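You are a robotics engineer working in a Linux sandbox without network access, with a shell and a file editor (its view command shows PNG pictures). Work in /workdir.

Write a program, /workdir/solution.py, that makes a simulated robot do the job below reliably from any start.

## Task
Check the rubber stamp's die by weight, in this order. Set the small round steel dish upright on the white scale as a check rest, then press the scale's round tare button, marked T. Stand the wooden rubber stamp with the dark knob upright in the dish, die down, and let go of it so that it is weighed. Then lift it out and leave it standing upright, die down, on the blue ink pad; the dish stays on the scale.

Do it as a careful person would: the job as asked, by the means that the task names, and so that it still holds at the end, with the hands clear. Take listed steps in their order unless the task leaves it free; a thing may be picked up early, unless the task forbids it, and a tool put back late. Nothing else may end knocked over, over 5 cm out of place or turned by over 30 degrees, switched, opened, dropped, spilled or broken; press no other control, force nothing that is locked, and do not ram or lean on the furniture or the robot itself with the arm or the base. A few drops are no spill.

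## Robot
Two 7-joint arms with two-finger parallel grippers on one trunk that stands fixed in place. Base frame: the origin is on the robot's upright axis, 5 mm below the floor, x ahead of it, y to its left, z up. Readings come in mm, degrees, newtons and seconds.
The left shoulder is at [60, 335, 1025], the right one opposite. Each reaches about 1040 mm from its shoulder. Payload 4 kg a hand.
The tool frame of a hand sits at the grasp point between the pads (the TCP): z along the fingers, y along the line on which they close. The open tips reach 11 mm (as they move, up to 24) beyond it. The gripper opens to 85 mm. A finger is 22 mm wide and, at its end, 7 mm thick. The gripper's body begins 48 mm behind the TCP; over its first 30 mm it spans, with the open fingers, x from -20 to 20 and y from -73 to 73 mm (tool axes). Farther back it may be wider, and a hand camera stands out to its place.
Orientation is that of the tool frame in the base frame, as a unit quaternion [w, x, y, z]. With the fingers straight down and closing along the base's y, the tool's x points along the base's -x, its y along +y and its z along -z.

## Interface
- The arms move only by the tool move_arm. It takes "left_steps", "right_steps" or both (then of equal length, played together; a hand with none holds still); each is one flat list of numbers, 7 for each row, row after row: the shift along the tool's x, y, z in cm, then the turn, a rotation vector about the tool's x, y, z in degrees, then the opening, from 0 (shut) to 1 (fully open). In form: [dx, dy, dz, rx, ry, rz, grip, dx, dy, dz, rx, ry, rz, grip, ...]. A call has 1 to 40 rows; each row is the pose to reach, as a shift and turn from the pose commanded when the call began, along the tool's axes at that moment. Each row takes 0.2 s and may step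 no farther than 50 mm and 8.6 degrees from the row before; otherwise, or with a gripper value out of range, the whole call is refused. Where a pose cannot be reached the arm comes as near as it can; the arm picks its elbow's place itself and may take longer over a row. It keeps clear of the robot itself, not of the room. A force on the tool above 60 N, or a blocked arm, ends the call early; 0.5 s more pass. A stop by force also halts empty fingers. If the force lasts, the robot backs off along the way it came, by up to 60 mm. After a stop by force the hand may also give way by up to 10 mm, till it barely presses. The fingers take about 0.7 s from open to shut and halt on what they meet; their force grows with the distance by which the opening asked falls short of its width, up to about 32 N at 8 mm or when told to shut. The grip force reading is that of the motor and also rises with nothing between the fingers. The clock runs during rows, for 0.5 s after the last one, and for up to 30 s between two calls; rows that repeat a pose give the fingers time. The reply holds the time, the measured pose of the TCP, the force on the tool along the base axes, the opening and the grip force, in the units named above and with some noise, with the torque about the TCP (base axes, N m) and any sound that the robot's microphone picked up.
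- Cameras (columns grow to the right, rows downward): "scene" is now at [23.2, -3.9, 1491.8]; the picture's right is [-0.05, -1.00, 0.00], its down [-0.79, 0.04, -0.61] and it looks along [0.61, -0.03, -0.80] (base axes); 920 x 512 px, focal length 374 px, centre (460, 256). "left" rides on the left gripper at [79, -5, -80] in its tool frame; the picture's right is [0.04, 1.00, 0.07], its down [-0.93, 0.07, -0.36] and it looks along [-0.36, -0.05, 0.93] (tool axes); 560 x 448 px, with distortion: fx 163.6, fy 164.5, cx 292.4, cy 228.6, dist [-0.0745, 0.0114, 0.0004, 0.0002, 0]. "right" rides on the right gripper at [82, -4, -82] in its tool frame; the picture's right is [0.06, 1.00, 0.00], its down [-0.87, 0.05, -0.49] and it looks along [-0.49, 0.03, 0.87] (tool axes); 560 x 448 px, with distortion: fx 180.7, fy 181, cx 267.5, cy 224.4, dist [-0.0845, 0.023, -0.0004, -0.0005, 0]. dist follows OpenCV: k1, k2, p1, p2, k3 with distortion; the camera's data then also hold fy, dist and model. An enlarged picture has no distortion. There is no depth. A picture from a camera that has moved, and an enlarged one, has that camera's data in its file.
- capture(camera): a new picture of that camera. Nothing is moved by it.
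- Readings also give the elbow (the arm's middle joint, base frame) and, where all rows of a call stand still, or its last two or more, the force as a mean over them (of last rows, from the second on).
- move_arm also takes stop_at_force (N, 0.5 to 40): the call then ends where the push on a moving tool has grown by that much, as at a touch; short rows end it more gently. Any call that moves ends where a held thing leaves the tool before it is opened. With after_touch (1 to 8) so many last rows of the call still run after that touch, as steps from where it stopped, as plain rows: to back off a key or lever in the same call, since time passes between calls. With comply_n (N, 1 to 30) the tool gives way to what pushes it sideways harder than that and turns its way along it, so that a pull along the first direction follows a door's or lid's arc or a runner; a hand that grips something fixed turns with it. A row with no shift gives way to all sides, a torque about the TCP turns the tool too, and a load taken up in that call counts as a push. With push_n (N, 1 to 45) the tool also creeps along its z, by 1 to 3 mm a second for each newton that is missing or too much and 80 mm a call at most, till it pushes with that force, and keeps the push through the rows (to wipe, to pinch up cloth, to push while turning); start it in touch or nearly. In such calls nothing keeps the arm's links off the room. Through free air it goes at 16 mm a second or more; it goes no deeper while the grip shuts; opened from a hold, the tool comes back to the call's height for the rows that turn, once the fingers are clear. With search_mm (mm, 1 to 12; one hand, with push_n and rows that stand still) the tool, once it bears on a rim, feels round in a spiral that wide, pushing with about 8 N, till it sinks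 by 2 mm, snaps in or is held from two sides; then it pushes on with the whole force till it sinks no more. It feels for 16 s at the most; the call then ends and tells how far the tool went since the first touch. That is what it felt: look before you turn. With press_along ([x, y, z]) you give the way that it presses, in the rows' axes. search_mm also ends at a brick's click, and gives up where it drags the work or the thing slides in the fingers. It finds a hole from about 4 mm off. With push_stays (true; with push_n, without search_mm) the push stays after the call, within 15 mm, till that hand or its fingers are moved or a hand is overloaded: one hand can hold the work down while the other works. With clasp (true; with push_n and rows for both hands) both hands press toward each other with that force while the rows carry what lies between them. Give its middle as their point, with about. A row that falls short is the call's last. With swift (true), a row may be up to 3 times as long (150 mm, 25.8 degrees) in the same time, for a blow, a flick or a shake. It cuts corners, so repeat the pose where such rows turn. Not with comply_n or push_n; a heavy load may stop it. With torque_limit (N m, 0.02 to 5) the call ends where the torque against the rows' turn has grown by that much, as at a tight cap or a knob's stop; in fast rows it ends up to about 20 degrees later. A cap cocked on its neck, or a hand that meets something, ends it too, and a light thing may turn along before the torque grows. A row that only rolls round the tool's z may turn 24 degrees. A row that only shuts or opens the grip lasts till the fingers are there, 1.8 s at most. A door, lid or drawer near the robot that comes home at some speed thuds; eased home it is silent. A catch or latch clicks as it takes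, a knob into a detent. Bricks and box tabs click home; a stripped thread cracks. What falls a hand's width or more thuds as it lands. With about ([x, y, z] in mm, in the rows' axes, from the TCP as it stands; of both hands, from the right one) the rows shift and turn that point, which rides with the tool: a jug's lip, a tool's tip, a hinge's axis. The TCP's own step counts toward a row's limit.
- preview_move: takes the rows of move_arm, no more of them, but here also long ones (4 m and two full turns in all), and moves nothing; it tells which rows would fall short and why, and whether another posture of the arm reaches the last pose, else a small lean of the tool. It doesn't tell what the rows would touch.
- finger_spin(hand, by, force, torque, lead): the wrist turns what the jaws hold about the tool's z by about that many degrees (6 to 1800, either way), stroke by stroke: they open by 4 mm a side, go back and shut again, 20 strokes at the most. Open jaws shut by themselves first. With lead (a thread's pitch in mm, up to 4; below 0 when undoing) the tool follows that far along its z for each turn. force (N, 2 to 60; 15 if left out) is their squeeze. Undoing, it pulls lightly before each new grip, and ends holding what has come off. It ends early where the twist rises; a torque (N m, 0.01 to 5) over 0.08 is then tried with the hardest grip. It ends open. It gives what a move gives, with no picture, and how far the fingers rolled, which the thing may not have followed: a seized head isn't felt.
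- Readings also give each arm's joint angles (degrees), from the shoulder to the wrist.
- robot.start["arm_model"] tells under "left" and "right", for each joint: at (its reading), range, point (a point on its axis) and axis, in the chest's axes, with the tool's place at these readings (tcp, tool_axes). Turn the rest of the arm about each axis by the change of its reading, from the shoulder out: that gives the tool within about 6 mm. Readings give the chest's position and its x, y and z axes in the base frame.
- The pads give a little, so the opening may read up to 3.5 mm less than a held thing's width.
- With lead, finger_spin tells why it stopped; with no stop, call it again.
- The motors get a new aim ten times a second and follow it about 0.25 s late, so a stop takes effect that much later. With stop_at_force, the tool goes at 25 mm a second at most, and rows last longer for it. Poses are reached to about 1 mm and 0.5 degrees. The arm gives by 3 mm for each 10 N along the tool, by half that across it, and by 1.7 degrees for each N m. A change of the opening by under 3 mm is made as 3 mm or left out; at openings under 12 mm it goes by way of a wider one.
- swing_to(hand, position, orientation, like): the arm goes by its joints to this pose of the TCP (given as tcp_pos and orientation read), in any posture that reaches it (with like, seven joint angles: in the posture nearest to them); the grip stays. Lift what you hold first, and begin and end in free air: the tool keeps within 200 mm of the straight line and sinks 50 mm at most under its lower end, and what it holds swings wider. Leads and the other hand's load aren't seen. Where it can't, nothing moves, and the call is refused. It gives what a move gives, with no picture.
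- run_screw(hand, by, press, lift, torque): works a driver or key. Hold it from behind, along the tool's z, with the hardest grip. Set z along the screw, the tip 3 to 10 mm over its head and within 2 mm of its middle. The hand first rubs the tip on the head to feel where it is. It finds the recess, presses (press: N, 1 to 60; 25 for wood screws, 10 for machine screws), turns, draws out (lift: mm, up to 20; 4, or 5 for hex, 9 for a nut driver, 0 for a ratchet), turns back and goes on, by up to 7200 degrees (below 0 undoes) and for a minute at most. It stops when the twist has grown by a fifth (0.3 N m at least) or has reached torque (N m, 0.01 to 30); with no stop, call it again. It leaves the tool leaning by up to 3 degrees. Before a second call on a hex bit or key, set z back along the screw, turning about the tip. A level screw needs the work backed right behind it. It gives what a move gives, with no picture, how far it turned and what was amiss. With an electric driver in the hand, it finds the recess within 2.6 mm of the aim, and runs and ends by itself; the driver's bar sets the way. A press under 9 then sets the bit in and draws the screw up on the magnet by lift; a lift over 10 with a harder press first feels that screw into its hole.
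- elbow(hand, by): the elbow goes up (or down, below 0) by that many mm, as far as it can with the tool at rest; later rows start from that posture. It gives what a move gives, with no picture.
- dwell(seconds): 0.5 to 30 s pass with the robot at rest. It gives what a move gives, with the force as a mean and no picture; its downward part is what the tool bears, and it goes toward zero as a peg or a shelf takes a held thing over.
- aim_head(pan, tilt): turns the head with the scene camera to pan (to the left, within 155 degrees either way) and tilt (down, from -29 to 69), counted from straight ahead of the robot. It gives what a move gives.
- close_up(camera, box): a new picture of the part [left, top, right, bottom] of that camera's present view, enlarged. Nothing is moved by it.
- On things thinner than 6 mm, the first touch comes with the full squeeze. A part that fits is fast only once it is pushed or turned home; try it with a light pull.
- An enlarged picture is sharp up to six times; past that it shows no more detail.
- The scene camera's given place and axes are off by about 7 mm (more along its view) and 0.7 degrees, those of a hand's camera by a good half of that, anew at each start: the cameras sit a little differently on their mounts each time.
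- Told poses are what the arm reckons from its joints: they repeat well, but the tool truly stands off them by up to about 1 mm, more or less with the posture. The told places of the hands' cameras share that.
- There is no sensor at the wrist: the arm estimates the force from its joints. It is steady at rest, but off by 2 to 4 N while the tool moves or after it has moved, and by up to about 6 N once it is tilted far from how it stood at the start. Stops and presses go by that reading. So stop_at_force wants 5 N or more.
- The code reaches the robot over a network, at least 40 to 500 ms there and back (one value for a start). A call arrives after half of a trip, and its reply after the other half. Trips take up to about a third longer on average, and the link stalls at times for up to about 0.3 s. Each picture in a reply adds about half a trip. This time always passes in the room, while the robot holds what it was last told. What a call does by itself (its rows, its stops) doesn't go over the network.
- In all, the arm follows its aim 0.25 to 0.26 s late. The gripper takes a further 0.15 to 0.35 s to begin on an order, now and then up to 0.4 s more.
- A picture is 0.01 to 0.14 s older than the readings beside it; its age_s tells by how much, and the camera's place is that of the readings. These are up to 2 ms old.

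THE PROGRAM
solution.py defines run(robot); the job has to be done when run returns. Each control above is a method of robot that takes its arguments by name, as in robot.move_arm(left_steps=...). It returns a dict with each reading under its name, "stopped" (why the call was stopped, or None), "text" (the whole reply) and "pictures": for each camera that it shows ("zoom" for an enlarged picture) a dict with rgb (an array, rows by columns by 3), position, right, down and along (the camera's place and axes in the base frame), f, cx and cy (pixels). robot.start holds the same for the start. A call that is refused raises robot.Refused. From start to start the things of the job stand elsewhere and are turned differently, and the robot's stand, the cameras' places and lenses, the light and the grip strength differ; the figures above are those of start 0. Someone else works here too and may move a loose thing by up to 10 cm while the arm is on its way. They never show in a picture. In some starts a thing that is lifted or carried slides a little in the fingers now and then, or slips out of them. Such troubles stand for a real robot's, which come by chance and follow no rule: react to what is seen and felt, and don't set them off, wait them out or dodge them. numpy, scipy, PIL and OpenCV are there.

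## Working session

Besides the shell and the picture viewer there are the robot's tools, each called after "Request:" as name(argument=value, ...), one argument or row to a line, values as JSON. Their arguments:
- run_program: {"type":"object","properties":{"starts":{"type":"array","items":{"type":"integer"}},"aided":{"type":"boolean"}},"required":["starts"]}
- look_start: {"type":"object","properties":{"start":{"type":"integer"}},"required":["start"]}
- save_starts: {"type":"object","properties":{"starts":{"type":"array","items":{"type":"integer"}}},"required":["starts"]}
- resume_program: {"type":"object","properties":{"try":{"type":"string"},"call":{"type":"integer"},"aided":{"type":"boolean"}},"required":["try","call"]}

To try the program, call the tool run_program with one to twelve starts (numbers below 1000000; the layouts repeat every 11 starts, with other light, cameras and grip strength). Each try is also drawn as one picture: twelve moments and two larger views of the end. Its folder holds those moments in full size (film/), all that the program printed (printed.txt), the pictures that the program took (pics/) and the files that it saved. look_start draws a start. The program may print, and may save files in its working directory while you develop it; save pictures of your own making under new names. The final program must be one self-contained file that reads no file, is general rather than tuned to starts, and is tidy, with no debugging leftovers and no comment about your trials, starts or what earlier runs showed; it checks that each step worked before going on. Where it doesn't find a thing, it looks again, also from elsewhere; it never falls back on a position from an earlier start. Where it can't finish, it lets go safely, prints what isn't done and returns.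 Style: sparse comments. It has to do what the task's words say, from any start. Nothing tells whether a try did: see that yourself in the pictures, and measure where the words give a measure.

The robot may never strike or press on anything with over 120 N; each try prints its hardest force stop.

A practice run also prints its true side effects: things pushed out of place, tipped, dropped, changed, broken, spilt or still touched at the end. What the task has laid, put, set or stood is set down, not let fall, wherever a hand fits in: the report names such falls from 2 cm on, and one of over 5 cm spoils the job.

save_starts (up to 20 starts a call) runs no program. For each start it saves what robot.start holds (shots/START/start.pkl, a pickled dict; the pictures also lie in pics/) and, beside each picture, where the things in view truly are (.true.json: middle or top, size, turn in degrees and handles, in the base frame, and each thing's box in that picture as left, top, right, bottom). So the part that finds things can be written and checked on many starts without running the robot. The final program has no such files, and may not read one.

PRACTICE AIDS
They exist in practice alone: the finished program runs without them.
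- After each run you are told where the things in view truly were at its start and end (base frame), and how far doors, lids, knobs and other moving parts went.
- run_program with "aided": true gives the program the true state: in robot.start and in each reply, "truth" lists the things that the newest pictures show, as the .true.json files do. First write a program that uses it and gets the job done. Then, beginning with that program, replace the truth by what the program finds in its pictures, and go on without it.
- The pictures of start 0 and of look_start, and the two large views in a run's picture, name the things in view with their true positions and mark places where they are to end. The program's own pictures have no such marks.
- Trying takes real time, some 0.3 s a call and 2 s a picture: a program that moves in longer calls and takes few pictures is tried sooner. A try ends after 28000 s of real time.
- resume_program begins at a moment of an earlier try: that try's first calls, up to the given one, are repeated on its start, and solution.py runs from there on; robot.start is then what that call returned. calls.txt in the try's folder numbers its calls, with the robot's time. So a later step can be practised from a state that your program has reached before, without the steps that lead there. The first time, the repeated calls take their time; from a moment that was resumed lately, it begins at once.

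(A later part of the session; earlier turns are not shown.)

```bash
cd /workdir; cat > solution.py <<'E'
import numpy as np, cv2, pickle, json
from scipy.spatial.transform import Rotation as Rot

def quat(q): return Rot.from_quat([*q[1:], q[0]]).as_matrix()
def down(yaw, tilt=0):
    return Rot.from_euler('z', yaw, degrees=True).as_matrix() @ Rot.from_euler('y', -tilt, degrees=True).as_matrix() @ np.diag([-1., 1, -1])
def project(p, X):
    X = np.asarray(X, float) - p['position']
    z = X @ p['along']; x = X @ p['right'] / z; y = X @ p['down'] / z
    if p.get('dist') is not None:
        k1, k2, p1, p2, k3 = p['dist']; r = x*x + y*y
        g = 1 + k1*r + k2*r*r + k3*r**3
        x, y = x*g + 2*p1*x*y + p2*(r + 2*x*x), y*g + p1*(r + 2*y*y) + 2*p2*x*y
    return np.stack([p['cx'] + p['f']*x, p['cy'] + p.get('fy', p['f'])*y], -1)

def run(robot):
    S = {'r': robot.start}
    T = {}
    print(robot.start['truth'])
    tr = robot.start['truth']
    for t in (tr['things'] if isinstance(tr, dict) else tr):
        T[t['name'] + ('_top' if 'top' in t else '')] = t
    def go(h, P, M, g=1, **k):
        r = S['r']; p0 = np.array(r[h+'_tcp_pos']); M0 = quat(r[h+'_orientation'])
        d = M0.T @ (np.array(P) - p0); w = Rot.from_matrix(M0.T @ M).as_rotvec(degrees=True)
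        n = int(max(1, np.ceil(np.linalg.norm(d)/40), np.ceil(np.linalg.norm(w)/8)))
        rows = []
        for i in range(1, n+1): rows += [*(d*i/n/10), *(w*i/n), g]
        r = S['r'] = robot.move_arm(**{h+'_steps': [float(x) for x in rows]}, **k)
        print(h, np.round(P), r[h+'_tcp_pos'], np.round(Rot.from_matrix(quat(r[h+'_orientation']).T @ M).as_rotvec(degrees=True), 2), r['stopped'], r['time'], list(r['pictures']), r[h+'_joint angles'])
        return r
    def zoom(cam, pic, X, rad):
        u = project(pic, X); d = np.linalg.norm(np.array(X) - pic['position']); s = rad*pic['f']/d
        r = robot.close_up(camera=cam, box=[float(u[0]-s), float(u[1]-s), float(u[0]+s), float(u[1]+s)])
        z = r['pictures']['zoom']
        print('zoom', cam, np.round(u), s, {k: (v if k != 'rgb' else v.shape) for k, v in z.items()}, list(r), r.get('time'))
    st = np.array(T['rubber stamp']['centre']); di = np.array(T['steel thinner dish']['centre'])
    sc = np.array(T['kitchen scale']['centre']); bt = np.array(T['kitchen scale tare button']['centre']); pad = np.array(T['ink pad_top']['top'])
    p = robot.start['pictures']['scene']
    for X, rad in ((st, 100), (di, 100), (sc, 160), (pad, 120)): zoom('scene', p, X, rad)
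    r = go('left', st + [0, 0, 110], down(0)); print(r['text'])
    p = robot.capture(camera='left')['pictures']['left']; zoom('left', p, st, 60)
    r = go('left', st + [-60, 0, 90], down(0, 40))
    p = robot.capture(camera='left')['pictures']['left']; zoom('left', p, st, 60)
    r = go('left', pad + [0, 0, 130], down(0))
    p = robot.capture(camera='left')['pictures']['left']; zoom('left', p, pad, 110)
    r = go('right', di + [0, 0, 110], down(0))
    p = robot.capture(camera='right')['pictures']['right']; zoom('right', p, di, 70)
    r = go('right', di + [-70, 0, 100], down(0, 35))
    p = robot.capture(camera='right')['pictures']['right']; zoom('right', p, di, 70)
    r = go('right', sc + [0, 0, 150], down(0))
    p = robot.capture(camera='right')['pictures']['right']; zoom('right', p, sc, 150)
    r = go('right', bt + [-30, 0, 90], down(0, 30))
    p = robot.capture(camera='right')['pictures']['right']; zoom('right', p, bt, 60)
E
```

```text
(no output)
```

Request:
run_program(
  starts=[0],
  aided=true,
)

```text
start 0: the program ran to its end; ended at 21 s after 25 calls; force stops 0; side effects: none; picture: runs/003_start0/film.png
truly, at the start (base frame, mm): steel thinner dish middle [647.0, -511.0, 775.0], turned -57.0 degrees; kitchen scale middle [661.0, -125.0, 764.0], turned -90.0 degrees; kitchen scale tare button middle [575.0, -180.0, 774.0], slid to -0.0 (shut 0.0, open 2.0); rubber stamp middle [574.0, 107.0, 794.0], turned 100.0 degrees; ink pad top [676.0, 427.0, 769.0], turned 87.0 degrees; ink pad middle [641.0, 429.0, 763.0], turned 87.0 degrees
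truly, at the end (base frame, mm): steel thinner dish middle [647.0, -511.0, 775.0], turned -57.0 degrees; kitchen scale middle [661.0, -125.0, 764.0], turned -90.0 degrees; kitchen scale tare button middle [575.0, -180.0, 774.0], slid to -0.0 (shut 0.0, open 2.0); rubber stamp middle [574.0, 107.0, 794.0], turned 100.0 degrees; ink pad top [676.0, 427.0, 769.0], turned 87.0 degrees; ink pad middle [641.0, 429.0, 763.0], turned 87.0 degrees; checked cloth middle [823.0, -191.0, 758.0], its own corners [[790.0, -59.0, 758.0], [769.0, -326.0, 758.0], [745.0, -297.0, 759.0], [813.0, -46.0, 759.0]], 50% lying open; left bench drawer middle [681.0, 47.0, 601.0], slid to 0.0 (shut 0.0, open 320.0); blue and white rag middle [948.0, 188.0, 763.0], its own corners [[803.0, 363.0, 756.0], [771.0, 133.0, 756.0], [1048.0, 51.0, 756.0], [1086.0, 221.0, 756.0]], 52% lying open
truly, parts that move: kitchen scale tare button slides from 0 (shut) to 2 (open) mm: -0 at the start, -0 to -0 on the way, -0 at the end; left bench drawer slides from 0 (shut) to 320 (open) mm: 0 at the start, 0 to 0 on the way, 0 at the end
[] [-27.9, 58.7, -51.9, 55.5, 42.6, 81.9, 167.0]
zoom left [305. 228.] 79.68224512513702 {'position': array([596.4, 421.9, 980.3]), 'right': array([-0.0436,  0.9963, -0.0751]), 'down': array([0.9312, 0.0678, 0.3582]), 'along': array([ 0.362 , -0.0544, -0.9306]), 'f': 441.4, 'cx': 243.4, 'cy': 224.9, 'age_s': 0.025, 'rgb': (445, 560, 3)} ['stopped', 'text', '2.70 times; it has an f, cx and cy of its own', 'truth', 'pictures'] None
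right [ 647. -511.  885.] [647.6, -510.9, 884.6] [0.11 0.   0.  ] None 12.5 [] [-38.9, 61.5, -59.9, 59.0, 49.9, 82.4, 170.6]
zoom right [267. 205.] 60.73802001389744 {'position': array([ 564.3, -515.6,  966.5]), 'right': array([-0.0574,  0.9983,  0.0016]), 'down': array([0.8702, 0.0492, 0.4902]), 'along': array([ 0.4893,  0.0294, -0.8716]), 'f': 649.6, 'cx': 282.0, 'cy': 294.5, 'age_s': 0.037, 'rgb': (445, 560, 3)} ['stopped', 'text', '3.59 times; it has an f, cx and cy of its own', 'truth', 'pictures'] None
right [ 577. -511.  875.] [575.4, -510.1, 875.2] [-0.07 -0.09 -0.22] None 14.6 [] [-69.6, 50.5, -66.5, 115.0, 90.4, 28.9, 127.8]
zoom right [267. 202.] 57.023557857296744 {'position': array([ 460.9, -514.8,  895.5]), 'right': array([-0.0439,  0.9985, -0.0322]), 'down': array([0.434 , 0.0481, 0.8996]), 'along': array([ 0.8999,  0.0256, -0.4355]), 'f': 693.2, 'cx': 282.0, 'cy': 312.6, 'age_s': 0.053, 'rgb': (445, 560, 3)} ['stopped', 'text', '3.84 times; it has an f, cx and cy of its own', 'truth', 'pictures'] None
right [ 661. -125.  914.] [659.8, -124.8, 912.6] [-0.23 -0.23  0.23] None 17.7 [] [0.0, 62.6, -62.1, 49.6, 51.8, 89.2, 137.9]
zoom right [266. 195.] 110.60406829817582 {'position': array([ 577.7, -129.6,  994.8]), 'right': array([-0.063 ,  0.998 , -0.0018]), 'down': array([0.87  , 0.0558, 0.4899]), 'along': array([ 0.489 ,  0.0293, -0.8718]), 'f': 343.5, 'cx': 281.8, 'cy': 283.6, 'age_s': 0.036, 'rgb': (445, 560, 3)} ['stopped', 'text', '1.90 times; it has an f, cx and cy of its own', 'truth', 'pictures'] None
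right [ 545. -180.  864.] [545.2, -179.9, 864.5] [ 0.11  0.13 -0.03] None 20.2 [] [-8.6, 36.7, -46.6, 119.1, 88.8, 37.7, 77.4]
zoom right [268. 193.] 58.172988510706105 {'position': array([ 433. , -184.8,  894.4]), 'right': array([-0.0491,  0.9984, -0.0262]), 'down': array([0.5071, 0.0474, 0.8606]), 'along': array([ 0.8605,  0.029 , -0.5086]), 'f': 676.7, 'cx': 276.5, 'cy': 343.1, 'age_s': 0.038, 'rgb': (445, 560, 3)} ['stopped', 'text', '3.74 times; it has an f, cx and cy of its own', 'truth', 'pictures'] None
```

```bash
cd /workdir; ls runs/003_start0 runs/003_start0/pics; cut -c1-900 runs/003_start0/printed.txt | head -40; cat runs/003_start0/calls.txt | cut -c1-200
cat > mont.py <<'E'
import cv2,sys,numpy as np
def mont(files,out,cols=3,w=None):
    ims=[cv2.imread(f) if isinstance(f,str) else f for f in files]
    if w: ims=[cv2.resize(i,(w,int(i.shape[0]*w/i.shape[1])),interpolation=cv2.INTER_AREA) for i in ims]
    H=max(i.shape[0] for i in ims);W=max(i.shape[1] for i in ims)
    rows=(len(ims)+cols-1)//cols
    M=np.zeros((rows*H,cols*W,3),np.uint8)
    for k,i in enumerate(ims):
        M[k//cols*H:k//cols*H+i.shape[0],k%cols*W:k%cols*W+i.shape[1]]=i
        if isinstance(files[k],str):
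            p=files[k].split('/')
            cv2.putText(M,(p[-3] if len(p)>2 else '')+' '+p[-1][:-4],(k%cols*W+4,k//cols*H+14),0,.45,(0,255,255),1)
    cv2.imwrite(out,M)
if __name__=='__main__':
    mont(sys.argv[4:],sys.argv[1],int(sys.argv[2]),int(sys.argv[3]))
E
python3 mont.py v/a.png 3 560 runs/003_start0/pics/*zoom*.png
```

```text
runs/003_start0:
calls.txt
film
film.png
pics
printed.txt
solution.py

runs/003_start0/pics:
000_left.json
000_left.png
000_right.json
000_right.png
000_scene.json
000_scene.png
001_zoom.json
001_zoom.png
002_zoom.json
002_zoom.png
003_zoom.json
003_zoom.png
004_zoom.json
004_zoom.png
006_left.json
006_left.png
007_zoom.json
007_zoom.png
010_left.json
010_left.png
011_zoom.json
011_zoom.png
013_left.json
013_left.png
014_zoom.json
014_zoom.png
017_right.json
017_right.png
018_zoom.json
018_zoom.png
020_right.json
020_right.png
021_zoom.json
021_zoom.png
024_right.json
024_right.png
025_zoom.json
025_zoom.png
027_right.json
027_right.png
028_zoom.json
028_zoom.png
[{'name': 'steel thinner dish', 'centre': [647.0, -511.0, 775.0], 'size': [90.0, 88.0, 40.0], 'yaw': -57.0, 'tilt': 0, 'foot_top_z': [755.0, 796.0]}, {'name': 'kitchen scale', 'centre': [661.0, -125.0, 764.0], 'size': [170.0, 220.0, 18.0], 'yaw': -90.0, 'tilt': 0, 'foot_top_z': [755.0, 773.0]}, {'name': 'kitchen scale tare button', 'centre': [575.0, -180.0, 774.0], 'handles': [[575.0, -180.0, 776.0]], 'moves': 'slides', 'axis': [0.0, 0.0, -1.0], 'now': -0.0, 'shut_open': [0.0, 2.0]}, {'name': 'rubber stamp', 'centre': [574.0, 107.0, 794.0], 'size': [62.0, 30.0, 78.0], 'yaw': 100.0, 'tilt': 0, 'foot_top_z': [755.0, 833.0]}, {'name': 'ink pad', 'top': [676.0, 427.0, 769.0], 'size': [96.0, 58.0], 'yaw': 87.0}, {'name': 'ink pad', 'centre': [641.0, 429.0, 763.0], 'size': [110.0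, 144.0, 16.0], 'yaw': 87.0, 'tilt': 0, 'foot_top_z': [755.0, 771.0]}]
zoom scene [402. 252.] 41.69076533969456 {'position': array([  23.2,   -3.9, 1491.8]), 'right': array([-0.0486, -0.9988,  0.    ]), 'down': array([-0.7946,  0.0387, -0.6059]), 'along': array([ 0.6052, -0.0295, -0.7955]), 'f': 2295.4, 'cx': 817.1, 'cy': 283.4, 'age_s': 0.057, 'rgb': (512, 920, 3)} ['stopped', 'text', '6.15 times; it has an f, cx and cy of its own', 'truth', 'pictures'] None
zoom scene [645. 225.] 34.67742225345295 {'position': array([  23.2,   -3.9, 1491.8]), 'right': array([-0.0486, -0.9988,  0.    ]), 'down': array([-0.7946,  0.0387, -0.6059]), 'along': array([ 0.6052, -0.0295, -0.7955]), 'f': 2755.2, 'cx': -901.9, 'cy': 488.4, 'age_s': 0.053, 'rgb': (512, 920, 3)} ['stopped', 'text', '7.38 times; it has an f, cx and cy of its own', 'truth', 'pictures'] None
zoom scene [495. 229.] 61.2754899789249 {'position': array([  23.2,   -3.9, 1491.8]), 'right': array([-0.0486, -0.9988,  0.    ]), 'down': array([-0.7946,  0.0387, -0.6059]), 'along': array([ 0.6052, -0.0295, -0.7955]), 'f': 1559.6, 'cx': 315.5, 'cy': 369.6, 'age_s': 0.029, 'rgb': (512, 920, 3)} ['stopped', 'text', '4.18 times; it has an f, cx and cy of its own', 'truth', 'pictures'] None
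zoom scene [280. 231.] 42.083811541335436 {'position': array([  23.2,   -3.9, 1491.8]), 'right': array([-0.0486, -0.9988,  0.    ]), 'down': array([-0.7946,  0.0387, -0.6059]), 'along': array([ 0.6052, -0.0295, -0.7955]), 'f': 2273.6, 'cx': 1558.3, 'cy': 407.9, 'age_s': 0.038, 'rgb': (512, 920, 3)} ['stopped', 'text', '6.09 times; it has an f, cx and cy of its own', 'truth', 'pictures'] None
left [574. 107. 904.] [573.5, 107.2, 903.8] [ 0.11  0.   -0.11] None 2.4 [] [5.4, 45.6, -35.5, 73.1, 26.4, 69.3, 138.2]
time: 2.4
left_tcp_pos: [573.5, 107.2, 903.8]
left_orientation: [0.0, 0.001, 1.0, 0.001]
left_wrist_force: [0.7, 0.2, -0.8]
left_wrist_torque: [-0.07, 0.16, -0.11]
left_opening: 85.2
left_gripper_force: 0.0
left_joint angles: [5.4, 45.6, -35.5, 73.1, 26.4, 69.3, 138.2]
left_elbow: [358.0, 307.9, 1322.1]
right_tcp_pos: [461.1, -287.8, 1077.8]
right_orientation: [0.002, 0.0, 1.0, -0.001]
right_wrist_force: [-0.2, 0.3, -0.4]
right_wrist_torque: [0.26, -0.05, -0.06]
right_opening: 85.2
right_gripper_force: 0.1
right_joint angles: [-41.5, 29.9, -77.6, 84.7, 29.3, 88.3, 144.9]
right_elbow: [205.9, -472.9, 1393.1]
left joints allow a turn about the tool's z of: [50.0, -360.0]
chest position: [-0.1, -0.1, 1024.8]
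chest axes: [[1.0, 0.0, 0.0], [0.0, 1.0, 0.0], [0.0, 0.0, 1.0]]
head pan, tilt: [-2.8, 52.7]
zoom left [305. 233.] 47.49436741197781 {'position': array([495.1, 102.1, 985. ]), 'right': array([-0.0434,  0.9962, -0.0747]), 'down': array([0.932 , 0.0672, 0.3562]), 'along': array([ 0.3598, -0.0541, -0.9315]), 'f': 758.8, 'cx': 220.4, 'cy': 200.8, 'age_s': 0.035, 'rgb': (445, 560, 3)} ['stopped', 'text', '4.64 times; it has an f, cx and cy of its own', 'truth', 'pictures'] None
left [514. 107. 884.] [514.7, 107.0, 883.9] [ 0.   -0.23  0.  ] None 5.6 [] [45.0, 27.1, 5.5, 124.9, 99.1, 22.5, 45.8]
zoom left [306. 225.] 49.037001142855765 {'position': array([402.3, 101.1, 896.4]), 'right': array([ 0.0133,  0.9962, -0.0861]), 'down': array([0.4896, 0.0685, 0.8692]), 'along': array([ 0.8719, -0.0537, -0.4868]), 'f': 734.3, 'cx': 215.5, 'cy': 239.6, 'age_s': 0.044, 'rgb': (445, 560, 3)} ['stopped', 'text', '4.49 times; it has an f, cx and cy of its own', 'truth', 'pictures'] None
left [676. 427. 899.] [674.9, 428.2, 899.1] [-0.23  0.11  0.  ] None 9.6 [] [-27.9, 58.7, -51.9, 55.5, 42.6, 81.9, 167.0]
zoom left [305. 228.] 79.68224512513702 {'position': array([596.4, 421.9, 980.3]), 'right': array([-0.0436,  0.9963, -0.0751]), 'down': array([0.9312, 0.0678, 0.3582]), 'along': array([ 0.362 , -0.0544, -0.9306]), 'f': 441.4, 'cx': 243.4, 'cy': 224.9, 'age_s': 0.025, 'rgb': (445, 560, 3)} ['stopped', 'text', '2.70 times; it has an f, cx and cy of its own', 'truth', 'pictures'] None
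right [ 647. -511.  885.] [647.6, -510.9, 884.6] [0.11 0.   0.  ] None 12.5 [] [-38.9, 61.5, -59.9, 59.0, 49.9, 82.4, 170.6]
zoom right [267. 205.] 60.73802001389744 {'position': array([ 564.3, -515.6,  966.5]), 'right': array([-0.0574,  0.9983,  0.0016]), 'down': array([0.8702, 0.0492, 0.4902]), 'along': array([ 0.4893,  0.0294, -0.8716]), 'f': 649.6, 'cx': 282.0, 'cy': 294.5, 'age_s': 0.037, 'rgb': (445, 560, 3)} ['stopped', 'text', '3.59 times; it has an f, cx and cy of its own', 'truth', 'pictures'] None
right [ 577. -511.  875.] [575.4, -510.1, 875.2] [-0.07 -0.09 -0.22] None 14.6 [] [-69.6, 50.5, -66.5, 115.0, 90.4, 28.9, 127.8]
zoom right [267. 202.] 57.023557857296744 {'position': array([ 460.9, -514.8,  895.5]), 'right': array([-0.0439,  0.9985, -0.0322]), 'down': array([0.434 , 0.0481, 0.8996]), 'along': array([ 0.8999,  0.0256, -0.4355]), 'f': 693.2, 'cx': 282.0, 'cy': 312.6, 'age_s': 0.053, 'rgb': (445, 560, 3)} ['stopped', 'text', '3.84 times; it has an f, cx and cy of its own', 'truth', 'pictures'] None
right [ 661. -125.  914.] [659.8, -124.8, 912.6] [-0.23 -0.23  0.23] None 17.7 [] [0.0, 62.6, -62.1, 49.6, 51.8, 89.2, 137.9]
zoom right [266. 195.] 110.60406829817582 {'position': array([ 577.7, -129.6,  994.8]), 'right': array([-0.063 ,  0.998 , -0.0018]), 'down': array([0.87  , 0.0558, 0.4899]), 'along': array([ 0.489 ,  0.0293, -0.8718]), 'f': 343.5, 'cx': 281.8, 'cy': 283.6, 'age_s': 0.036, 'rgb': (445, 560, 3)} ['stopped', 'text', '1.90 times; it has an f, cx and cy of its own', 'truth', 'pictures'] None
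right [ 545. -180.  864.] [545.2, -179.9, 864.5] [ 0.11  0.13 -0.03] None 20.2 [] [-8.6, 36.7, -46.6, 119.1, 88.8, 37.7, 77.4]
zoom right [268. 193.] 58.172988510706105 {'position': array([ 433. , -184.8,  894.4]), 'right': array([-0.0491,  0.9984, -0.0262]), 'down': array([0.5071, 0.0474, 0.8606]), 'along': array([ 0.8605,  0.029 , -0.5086]), 'f': 676.7, 'cx': 276.5, 'cy': 343.1, 'age_s': 0.038, 'rgb': (445, 560, 3)} ['stopped', 'text', '3.74 times; it has an f, cx and cy of its own', 'truth', 'pictures'] None
1 0.1 s close_up
2 0.3 s close_up
3 0.5 s close_up
4 0.8 s close_up
5 2.4 s move_arm
6 2.6 s capture
7 2.8 s close_up
8 5.6 s move_arm
9 5.8 s capture
10 6.0 s close_up
11 9.6 s move_arm
12 9.7 s capture
13 9.9 s close_up
14 12.5 s move_arm
15 12.6 s capture
16 12.8 s close_up
17 14.6 s move_arm
18 14.8 s capture
19 15.0 s close_up
20 17.7 s move_arm
21 17.8 s capture
22 18.0 s close_up
23 20.2 s move_arm
24 20.3 s capture
25 20.6 s close_up
```

View /workdir/v/a.png

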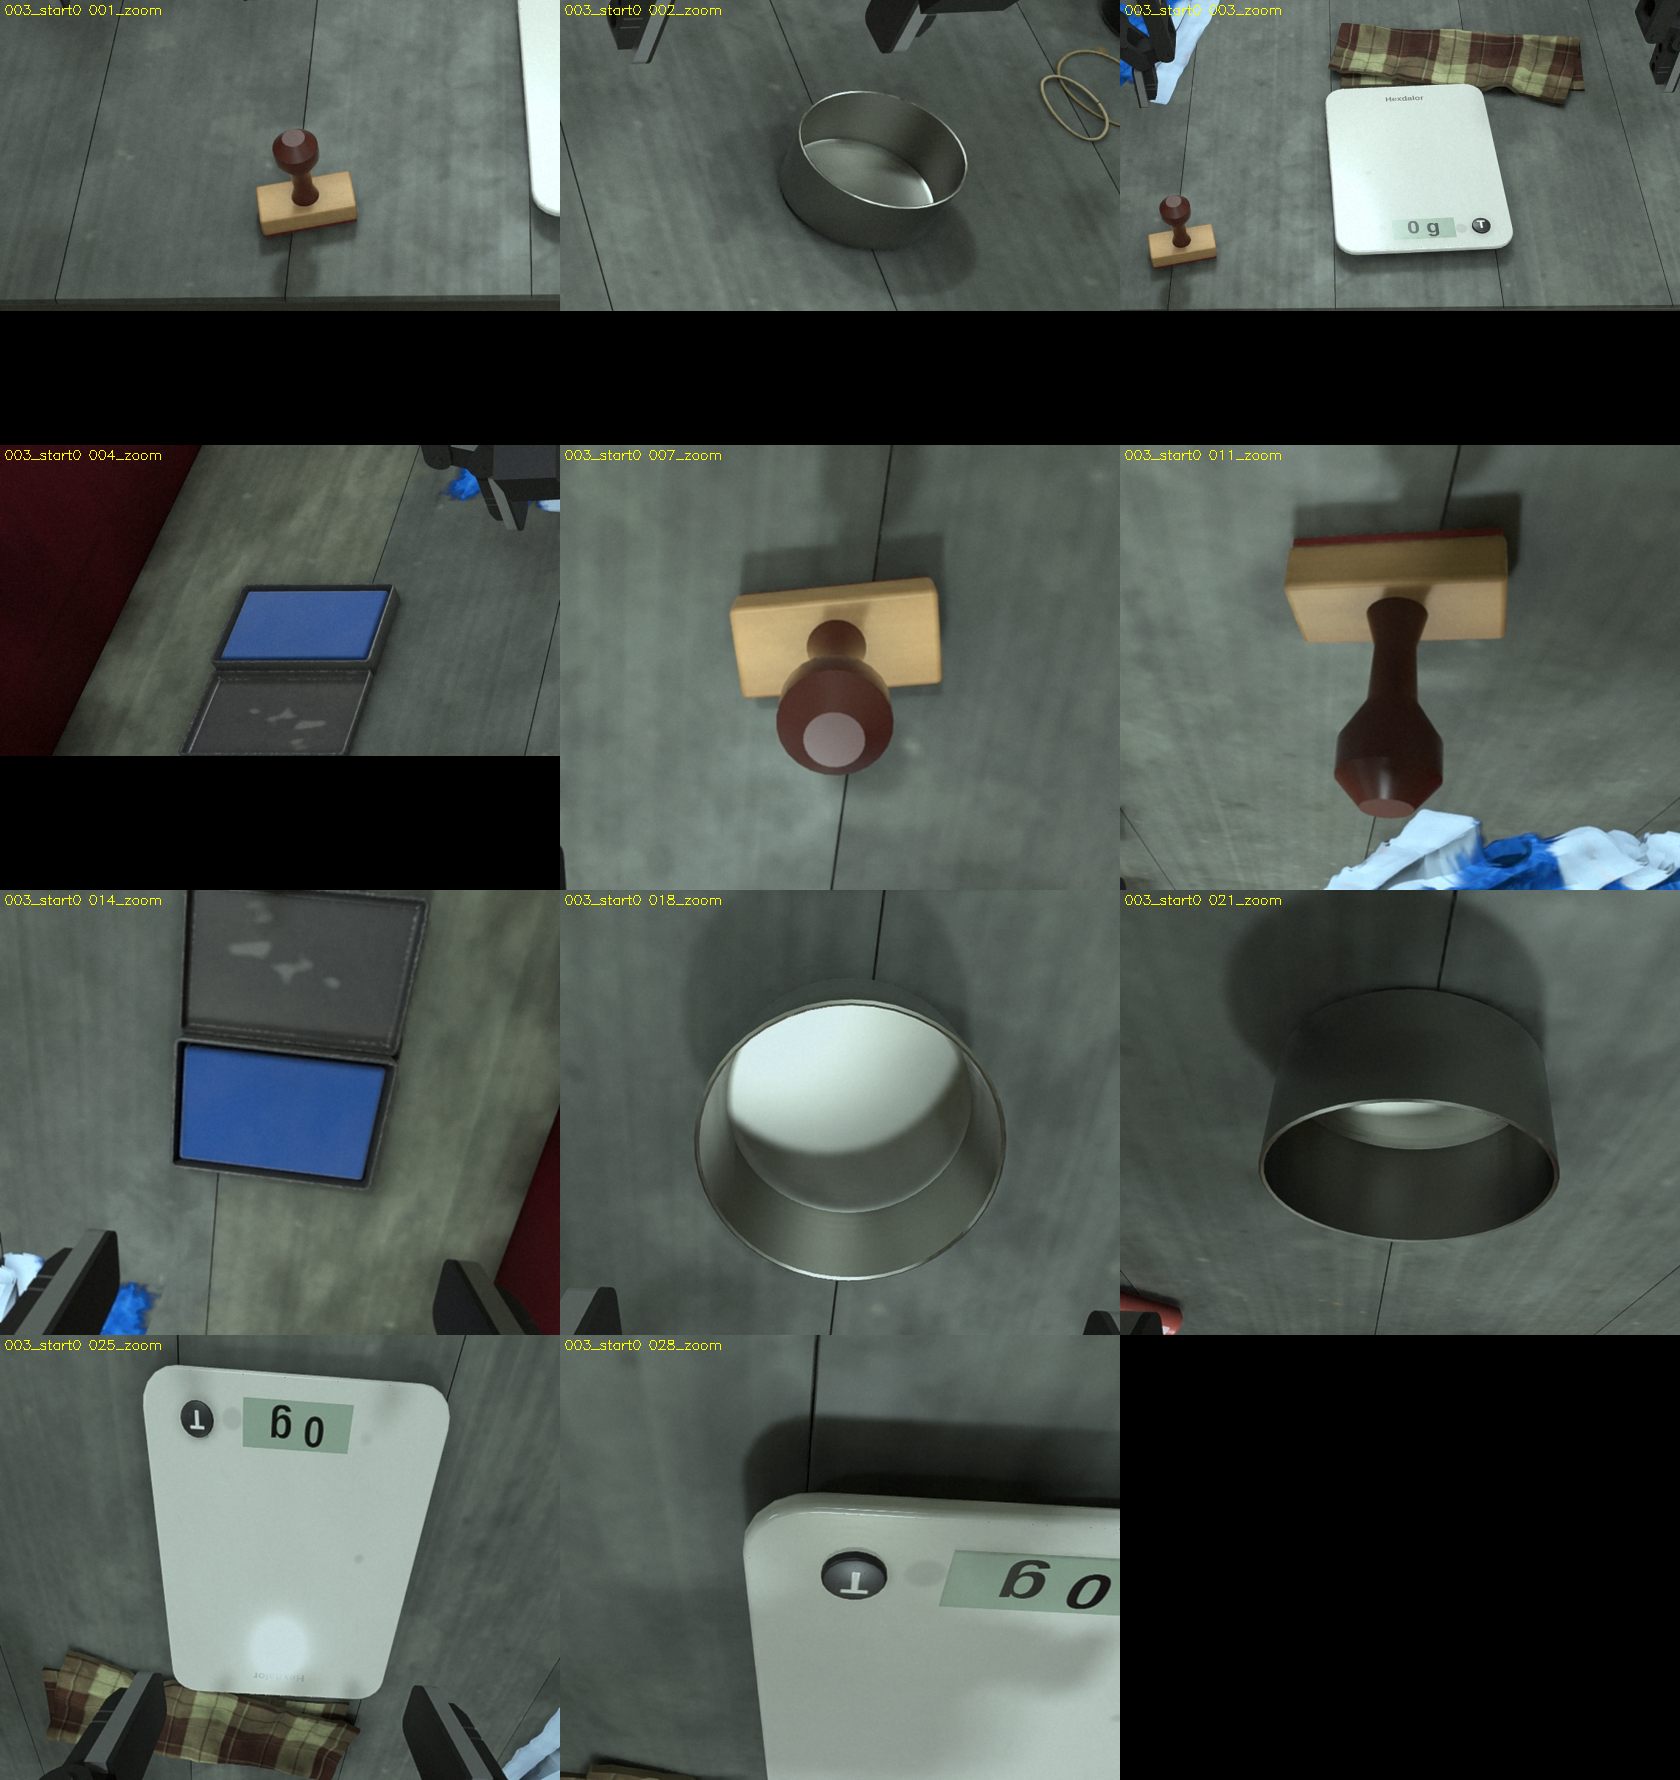

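```bash
cd /workdir; cat > util.py <<'E'
import json,pickle,numpy as np,cv2
def project(p, X):
    X = np.asarray(X, float) - p['position']
    z = X @ p['along']; x = X @ p['right'] / z; y = X @ p['down'] / z
    if p.get('dist') is not None:
        k1, k2, p1, p2, k3 = p['dist']; r = x*x + y*y
        g = 1 + k1*r + k2*r*r + k3*r**3
        x, y = x*g + 2*p1*x*y + p2*(r + 2*x*x), y*g + p1*(r + 2*y*y) + 2*p2*x*y
    return np.stack([p['cx'] + p['f']*x, p['cy'] + p.get('fy', p['f'])*y], -1)
def truth(s):
    T={}
    for k in (s,s%11,s%11+11,s%11+22):
      for c in ('scene','left','right'):
        try:
          for t in json.load(open(f'shots/{k}/pics/000_{c}.true.json'))['things']:
            T.setdefault(t['name']+('_top' if 'top' in t else ''),t)
        except FileNotFoundError: pass
    return T
def start(s): return pickle.load(open(f'shots/{s}/start.pkl','rb'))
def loadpic(f):
    p=json.load(open(f[:-4]+'.json')); p={k:(np.array(v) if isinstance(v,list) else v) for k,v in p.items()}
    p['rgb']=cv2.imread(f)[:,:,::-1].copy(); return p
E
python3 - <<'E'
from util import *
from mont import mont
ims=[]
for s in range(11):
    d=start(s);T=truth(s);z=T['kitchen scale']['foot_top_z'][0];p=d['pictures']['scene']
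    r=4.
    xs=np.arange(1300,0,-r);ys=np.arange(1100,-1100,-r)
    X,Y=np.meshgrid(xs,ys,indexing='ij')
    u=project(p,np.stack([X,Y,X*0+z],-1)).astype(np.float32)
    im=cv2.remap(p['rgb'][:,:,::-1].copy(),u[...,0],u[...,1],1)
    for y in range(-1000,1001,200):
        for x in range(200,1300,200): cv2.circle(im,(int((1100-y)/r),int((1300-x)/r)),1,(0,255,255) if y else (0,0,255),-1)
    for y in (335,-335): cv2.circle(im,(int((1100-y)/r),int((1300-60)/r)),4,(0,255,0),-1)
    cv2.putText(im,str(s),(5,20),0,.7,(0,255,255),2)
    ims.append(im)
mont(ims,'v/a.png',3)
E
```

```text
(no output)
```

View /workdir/v/a.png

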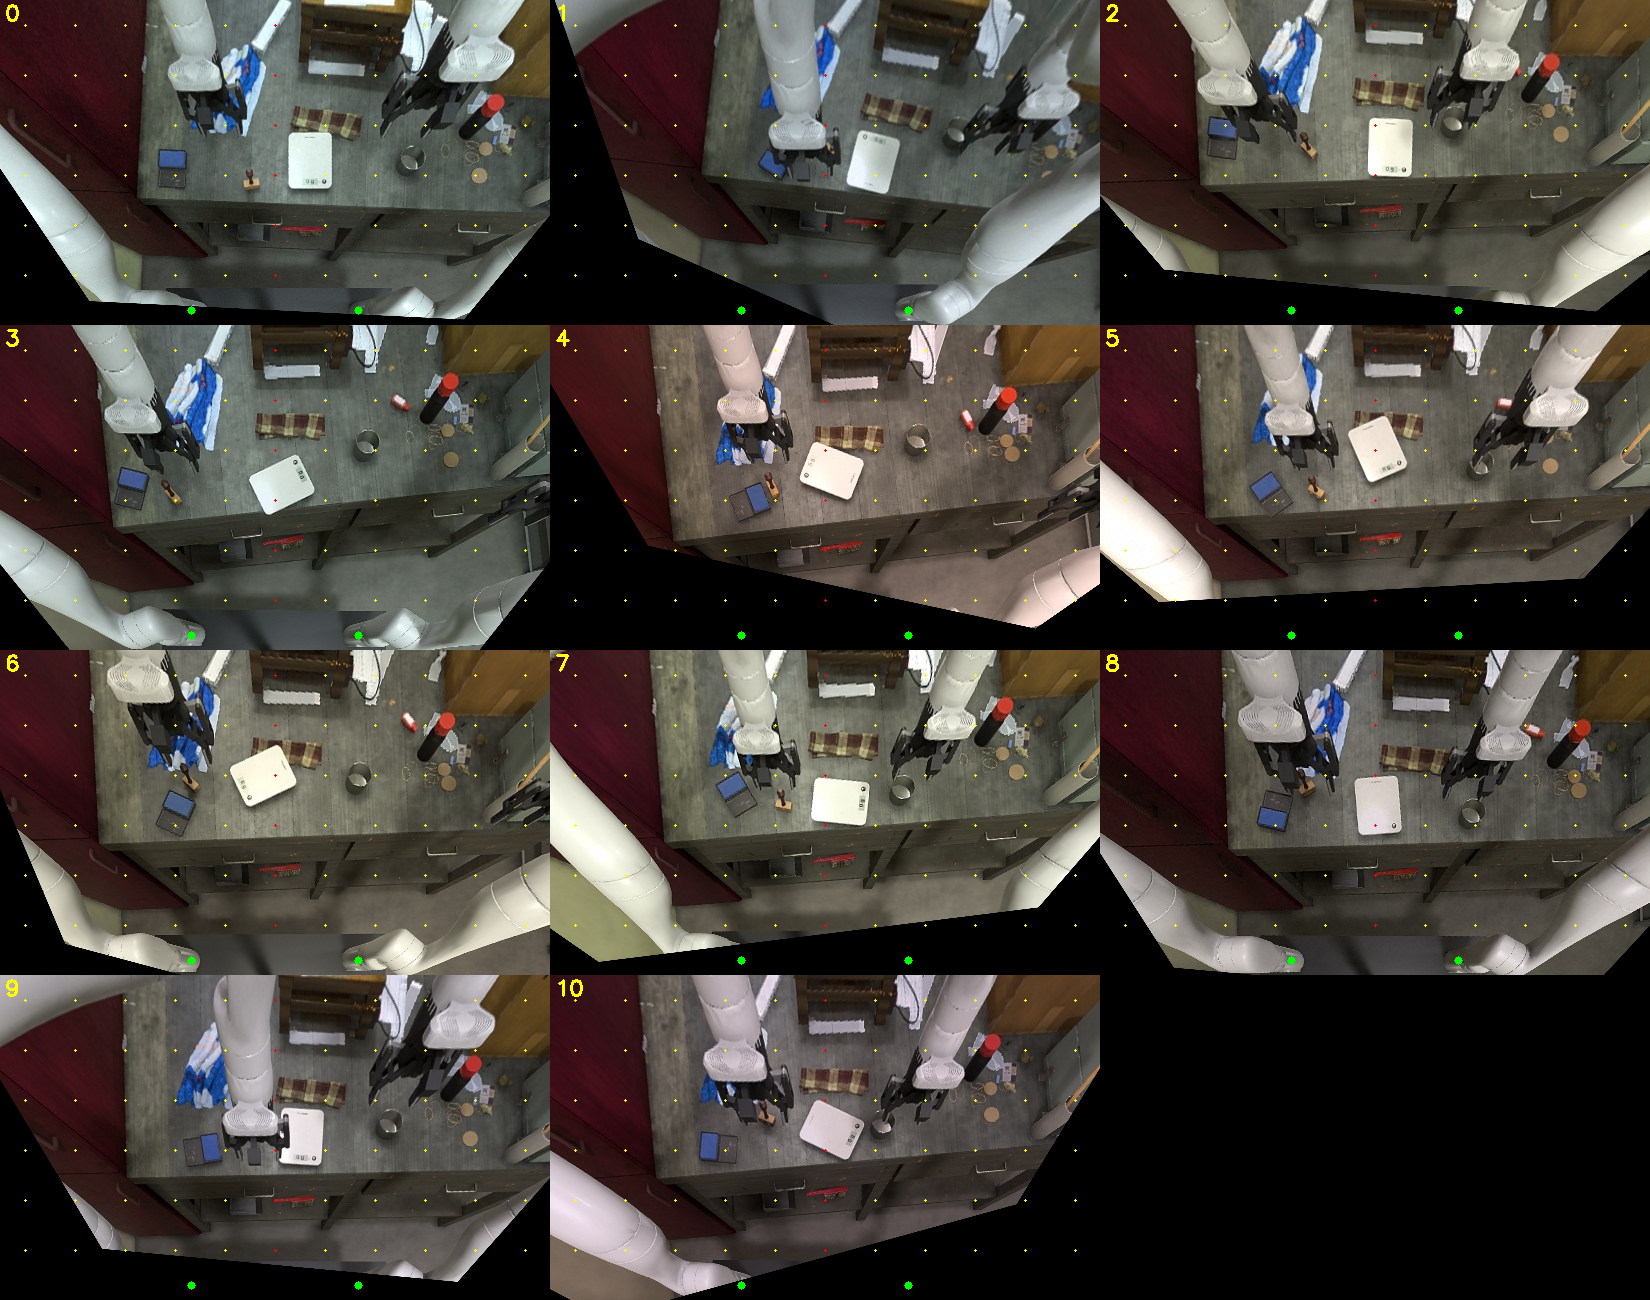

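```bash
cd /workdir; cat > solution.py <<'E'
import numpy as np, cv2, pickle, json
from scipy.spatial.transform import Rotation as Rot
UP = np.array([0., 0, 1])
SH = {'left': np.array([60., 335, 1025]), 'right': np.array([60., -335, 1025])}
def quat(q): return Rot.from_quat([*q[1:], q[0]]).as_matrix()
def att(yaw, tilt=0):
    return Rot.from_euler('ZY', [yaw, -tilt], degrees=True).as_matrix() @ np.diag([1., -1, -1])
def project(p, X):
    X = np.asarray(X, float) - p['position']
    z = X @ p['along']; x = X @ p['right'] / z; y = X @ p['down'] / z
    if p.get('dist') is not None:
        k1, k2, p1, p2, k3 = p['dist']; r = x*x + y*y
        g = 1 + k1*r + k2*r*r + k3*r**3
        x, y = x*g + 2*p1*x*y + p2*(r + 2*x*x), y*g + p1*(r + 2*y*y) + 2*p2*x*y
    return np.stack([p['cx'] + p['f']*x, p['cy'] + p.get('fy', p['f'])*y], -1)
def az(h, P): return np.degrees(np.arctan2(P[1]-SH[h][1], P[0]-SH[h][0]))
def wrap(a, p=360): return (a + p/2) % p - p/2

def run(robot):
    DATA = []
    try: job(robot, DATA)
    finally: pickle.dump(DATA, open('data.pkl', 'wb'))

def job(robot, DATA):
    S = {'r': robot.start, 'left': 1, 'right': 1}
    T = {}
    def note(r):
        for t in r.get('truth') or []: T[t['name'] + ('_top' if 'top' in t else '')] = t
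    note(robot.start)
    def pose(h): return np.array(S['r'][h+'_tcp_pos']), quat(S['r'][h+'_orientation'])
    mount = {}
    for h in SH:
        P, M = pose(h); p = robot.start['pictures'][h]
        mount[h] = {**p, 'position': M.T @ (p['position'] - P), **{k: M.T @ p[k] for k in ('right', 'down', 'along')}}
    def cam(h):
        if h == 'scene': return S['scene']
        P, M = pose(h); p = mount[h]
        return {**p, 'position': M @ p['position'] + P, **{k: M @ p[k] for k in ('right', 'down', 'along')}}
    def log(tag, h, r):
        extra = [l for l in r['text'].split('\n') if not l.startswith(('left', 'right', 'time', 'chest', 'head'))]
        print(f"{r['time']:.1f}", tag, h[0], r[h+'_tcp_pos'], 'F', r[h+'_wrist_force'], 'o', r[h+'_opening'], r[h+'_gripper_force'], 'J', np.round(r[h+'_joint angles']).astype(int), 'E', np.round(r[h+'_elbow']), r['stopped'] or '', extra or '')
    def go(tag, h, P=None, M=None, g=None, step=35, hold=0, **k):
        p0, M0 = pose(h)
        if g is not None: S[h] = g
        d = np.zeros(3) if P is None else M0.T @ (np.array(P) - p0)
        w = np.zeros(3) if M is None else Rot.from_matrix(M0.T @ M).as_rotvec(degrees=True)
        n = int(min(40-hold, max(1, np.ceil(np.linalg.norm(d)/step), np.ceil(np.linalg.norm(w)/7))))
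        rows = []
        for i in list(range(1, n+1)) + [n]*hold: rows += [*(d*i/n/10), *(w*i/n), S[h]]
        r = S['r'] = robot.move_arm(**{h+'_steps': [float(x) for x in rows]}, **k)
        log(tag, h, r)
        return r
    def zoom(tag, h, X, rad):
        pic = cam(h)
        u = project(pic, X); d = (np.array(X) - pic['position']) @ pic['along']; s = rad*pic['f']/d
        H, W = pic['rgb'].shape[:2]
        r = robot.close_up(camera=h, box=[float(max(0, u[0]-s)), float(max(0, u[1]-s)), float(min(W, u[0]+s)), float(min(H, u[1]+s))])
        note(r)
        DATA.append(dict(tag=tag, cam=h, pic=r['pictures']['zoom'], truth=dict(T), state={k: v for k, v in S['r'].items() if k.startswith(('left', 'right'))}))
        print('   see', tag, [(n[:8], T[n].get('centre', T[n].get('top')), T[n].get('yaw'), T[n].get('tilt')) for n in ('steel thinner dish', 'rubber stamp') if n in T])
    def park(h):
        sg = 1 if h == 'left' else -1
        q = Rot.from_matrix(att(-sg*10, 10)).as_quat()
        r = S['r'] = robot.swing_to(hand=h, position=[310, sg*290, 950], orientation=[float(q[3]), *map(float, q[:3])], like=[10, 0, 0, 120, 0, 50, 0])
        log('park', h, r)
    C = lambda n: np.array(T[n].get('centre', T[n].get('top')))
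    park('left'); park('right')
    r = S['r'] = robot.aim_head(pan=0, tilt=47); print(list(r['pictures']))
    r = robot.capture(camera='scene'); note(r); S['scene'] = r['pictures']['scene']
    DATA.append(dict(tag='scene', cam='scene', pic=S['scene'], truth=dict(T)))
    for y in (400, -300): zoom('survey', 'scene', [700, y, 750], 230)
    sc = C('kitchen scale'); z0 = T['kitchen scale']['foot_top_z'][0]; zs = T['kitchen scale']['foot_top_z'][1]
    h = 'right'
    go('over scale', h, [sc[0]-30, sc[1]-20, z0+150], att(az(h, sc), 30)); zoom('scale', h, sc, 160)
    for i in range(3):
        di = C('steel thinner dish'); M = att(az(h, di), 30)
        go('over dish', h, [di[0], di[1], z0+130] - 20*M[:, 2], M); zoom('dish', h, di, 90)
        if np.linalg.norm(di - C('steel thinner dish')) > 3: continue
        G = np.array([di[0], di[1], z0+42]) + 44*M[:, 1] - 5*att(az(h, di))[:, 0]
        go('pre', h, G + 45*UP, M, g=.45); zoom('dish_near', h, di, 90)
        if np.linalg.norm(di - C('steel thinner dish')) < 3: break
    go('down', h, G, M, step=10); zoom('dish_at', h, di, 80)
    go('close', h, g=0)
    go('lift', h, G + 40*UP, step=8); zoom('dish_held', h, di + 40*UP, 80)
    sc = C('kitchen scale'); M2 = att(az(h, sc), 30)
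    G2 = np.array([sc[0], sc[1], zs+42]) + 44*M2[:, 1] - 5*att(az(h, sc))[:, 0]
    go('carry', h, G2 + 22*UP, M2, step=22); zoom('dish_held2', h, sc + 50*UP, 90)
    go('low', h, G2 + 6*UP, M2, step=5)
    go('touch', h, G2 - 8*UP, step=1, stop_at_force=5)
    go('open', h, g=.4); zoom('dish_set', h, sc + 30*UP, 90)
    go('up', h, pose(h)[0] + 70*UP, step=15)
    bt = C('kitchen scale tare button') + 2*UP; M = att(az(h, bt), 20)
    B = bt - M @ [-9, 0, 24]
    go('over button', h, B + 90*UP, M, g=1); zoom('scale_dish', h, sc, 160); zoom('button', h, bt, 100)
    go('pre', h, B + 60*UP, M, g=0, hold=3)
    go('pre', h, B + 10*UP, M, step=15); zoom('button_near', h, bt, 50)
    go('press', h, B - 10*UP, step=1, stop_at_force=7); zoom('button_pressed', h, bt, 100); print(T['kitchen scale tare button'], B)
    go('up', h, B + 90*UP, step=15); go('open', h, g=1); zoom('tared', h, bt, 100); zoom('tared_scene', 'scene', sc, 130)
    go('back', h, [330, -330, 950], att(0, 20))
    h = 'left'
    for i in range(3):
        st = C('rubber stamp'); y1 = az(h, st); M = att(y1, 30)
        G = np.array([st[0], st[1], z0+65]) - 5*M[:, 2]
        go('over stamp', h, G + 90*UP - 20*M[:, 2], M, g=1); zoom('stamp', h, st, 90)
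        if np.linalg.norm(st - C('rubber stamp')) > 3: continue
        go('pre', h, G + 45*UP, M, g=.75); zoom('stamp_near', h, st, 70)
        if np.linalg.norm(st - C('rubber stamp')) < 3: break
    go('down', h, G, M, step=10); zoom('stamp_at', h, st, 60)
    go('close', h, g=0); zoom('stamp_closed', h, st, 60)
    go('lift', h, G + 80*UP, step=10); zoom('stamp_held', h, st + 80*UP, 60)
    di = C('steel thinner dish'); pad = C('ink pad_top')
    need = wrap(T['ink pad_top']['yaw'] - T['rubber stamp']['yaw'] - (az(h, pad) - y1), 180)
    y2 = az(h, di) + np.clip(need/2, -40, 40); M = att(y2, 30)
    G = np.array([di[0], di[1], zs+3+65]) - 5*M[:, 2]
    go('carry', h, G + 58*UP, M, step=22); zoom('stamp_over_dish', h, di + 30*UP, 90); zoom('held_scene', 'scene', di + 50*UP, 100)
    go('low', h, G + 8*UP, M, step=8)
    go('touch', h, G - 10*UP, step=1, stop_at_force=5); print(G)
    go('open', h, g=.75); zoom('stamp_set', h, di + 20*UP, 70)
    go('up', h, G + 70*UP, step=15, g=1); zoom('weighed', h, sc, 160); zoom('weighed_scene', 'scene', sc, 130)
    y3 = az(h, di) - np.clip(need/2, -40, 40); M = att(y3, 30); st = C('rubber stamp')
    G = st + 26*UP - 5*M[:, 2]
    go('pre', h, G + 45*UP, M, g=.75); zoom('stamp_in_dish', h, st, 70)
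    go('down', h, G, M, step=10)
    go('close', h, g=0)
    go('lift', h, G + 58*UP, step=10); zoom('stamp_held2', h, st + 58*UP, 60)
    pad = C('ink pad_top'); M = att(y3 + wrap(T['ink pad_top']['yaw'] - T['rubber stamp']['yaw'] + y3 - az(h, pad), 180) - y3 + az(h, pad), 30)
    for i in range(3):
        pad = C('ink pad_top'); G = pad + 65*UP - 5*M[:, 2]
        go('carry', h, G + 65*UP, M, step=22); zoom('stamp_over_pad', h, pad + 20*UP, 100)
        if np.linalg.norm(pad - C('ink pad_top')) < 3: break
    go('low', h, G + 8*UP, M, step=8); zoom('stamp_low_pad', h, pad + 20*UP, 80)
    go('touch', h, G - 10*UP, step=1, stop_at_force=5); print(G)
    go('open', h, g=.6)
    go('up', h, G + 70*UP, step=15); zoom('stamp_on_pad', h, pad + 20*UP, 90)
    go('back', h, [330, 300, 950], att(0, 20)); zoom('end_scene', 'scene', pad, 100)
E
cp solution.py aided1.py
```

```text
(no output)
```

Request:
run_program(
  starts=[0],
  aided=true,
)

```text
start 0: the program ran to its end; ended at 112 s after 77 calls; force stops 0; side effects: none; picture: runs/004_start0/film.png
truly, at the start (base frame, mm): steel thinner dish middle [647.0, -511.0, 775.0], turned -57.0 degrees; kitchen scale middle [661.0, -125.0, 764.0], turned -90.0 degrees; kitchen scale tare button middle [575.0, -180.0, 774.0], slid to -0.0 (shut 0.0, open 2.0); rubber stamp middle [574.0, 107.0, 794.0], turned 100.0 degrees; ink pad top [676.0, 427.0, 769.0], turned 87.0 degrees; ink pad middle [641.0, 429.0, 763.0], turned 87.0 degrees
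truly, at the end (base frame, mm): steel thinner dish middle [661.0, -128.0, 793.0], turned -23.0 degrees; kitchen scale middle [661.0, -125.0, 764.0], turned -90.0 degrees; kitchen scale tare button middle [575.0, -180.0, 774.0], slid to -0.0 (shut 0.0, open 2.0); rubber stamp middle [677.0, 426.0, 808.0], turned 87.0 degrees; ink pad top [677.0, 427.0, 769.0], turned 87.0 degrees; ink pad middle [641.0, 429.0, 763.0], turned 87.0 degrees
truly, parts that move: kitchen scale tare button slides from 0 (shut) to 2 (open) mm: -0 at the start, -0 to 0.8 on the way, -0 at the end; left bench drawer slides from 0 (shut) to 320 (open) mm: 0 at the start, 0 to 0 on the way, 0 at the end
   see weighed [('steel th', [661.0, -128.0, 793.0], -23.0, 0), ('rubber s', [661.0, -129.0, 816.0], 64.0, 0)]
   see weighed_scene [('steel th', [661.0, -128.0, 793.0], -23.0, 0), ('rubber s', [661.0, -129.0, 816.0], 64.0, 0)]
87.6 pre l [658.8, -127.8, 891.5] F [1.3, -0.2, 0.0] o 64.0 0.1 J [ 43  51   0  64  20  40 -40] E [ 304.  113. 1290.]  
   see stamp_in_dish [('steel th', [661.0, -128.0, 793.0], -23.0, 0), ('rubber s', [661.0, -129.0, 816.0], 64.0, 0)]
89.4 down l [658.1, -128.4, 845.1] F [0.8, -0.9, 0.1] o 64.0 0.0 J [ 43  54   2  66  21  34 -42] E [ 311.  100. 1272.]  
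91.1 close l [658.1, -128.5, 845.7] F [1.3, -0.1, -0.7] o 27.2 32.2 J [ 44  54   2  66  21  35 -42] E [ 311.   99. 1271.]  
92.9 lift l [658.4, -128.3, 904.9] F [-0.2, 0.0, -1.2] o 27.2 32.0 J [ 43  50   0  62  20  42 -39] E [ 301.  114. 1294.]  
   see stamp_held2 [('steel th', [661.0, -128.0, 793.0], -23.0, 0), ('rubber s', [661.0, -129.0, 875.0], 64.0, 0)]
99.0 carry l [674.4, 427.0, 903.7] F [1.7, -0.4, -0.8] o 27.2 31.6 J [-16  34 -10  98  16  19 -12] E [ 281.  401. 1376.]  
   see stamp_over_pad [('steel th', [661.0, -128.0, 793.0], -23.0, 0), ('rubber s', [678.0, 427.0, 875.0], 87.0, 0)]
101.4 low l [673.4, 425.7, 846.5] F [0.8, 0.4, 0.1] o 27.2 31.6 J [-14  39  -6 101  16  11 -13] E [ 315.  397. 1352.]  
   see stamp_low_pad [('steel th', [661.0, -128.0, 793.0], -23.0, 0), ('rubber s', [676.0, 426.0, 817.0], 87.0, 0)]
105.3 touch l [673.5, 426.2, 837.8] F [0.6, 0.1, 0.0] o 27.2 32.1 J [-14  40  -6 101  17  10 -13] E [ 320.  398. 1348.] stopped in row 15 (left hand): the force on the tool changed by as much as was asked; the commanded pose now lies on the row's line, as far along as the tool got ["stopped in row 15 (left hand): the force on the tool changed by as much as was asked; the commanded pose now lies on the row's line, as far along as the tool got"]
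[673.52194792 426.66945822 838.33012702]
106.5 open l [673.5, 426.2, 837.8] F [0.6, 0.2, -0.6] o 51.2 0.1 J [-14  40  -6 101  17  10 -13] E [ 320.  398. 1348.]  
108.2 up l [672.8, 426.9, 908.3] F [1.7, 0.7, -0.1] o 51.2 0.0 J [-17  33 -11  97  15  20 -11] E [ 278.  401. 1378.]  
   see stamp_on_pad [('steel th', [661.0, -128.0, 793.0], -23.0, 0), ('rubber s', [677.0, 426.0, 808.0], 87.0, 0)]
111.3 back l [329.6, 300.4, 949.2] F [1.7, 0.3, 0.8] o 51.2 0.0 J [-15 -11 -20 139  -4  31  -2] E [ -22.  314. 1437.]  
   see end_scene [('steel th', [661.0, -128.0, 793.0], -23.0, 0), ('rubber s', [677.0, 426.0, 808.0], 87.0, 0)]
```

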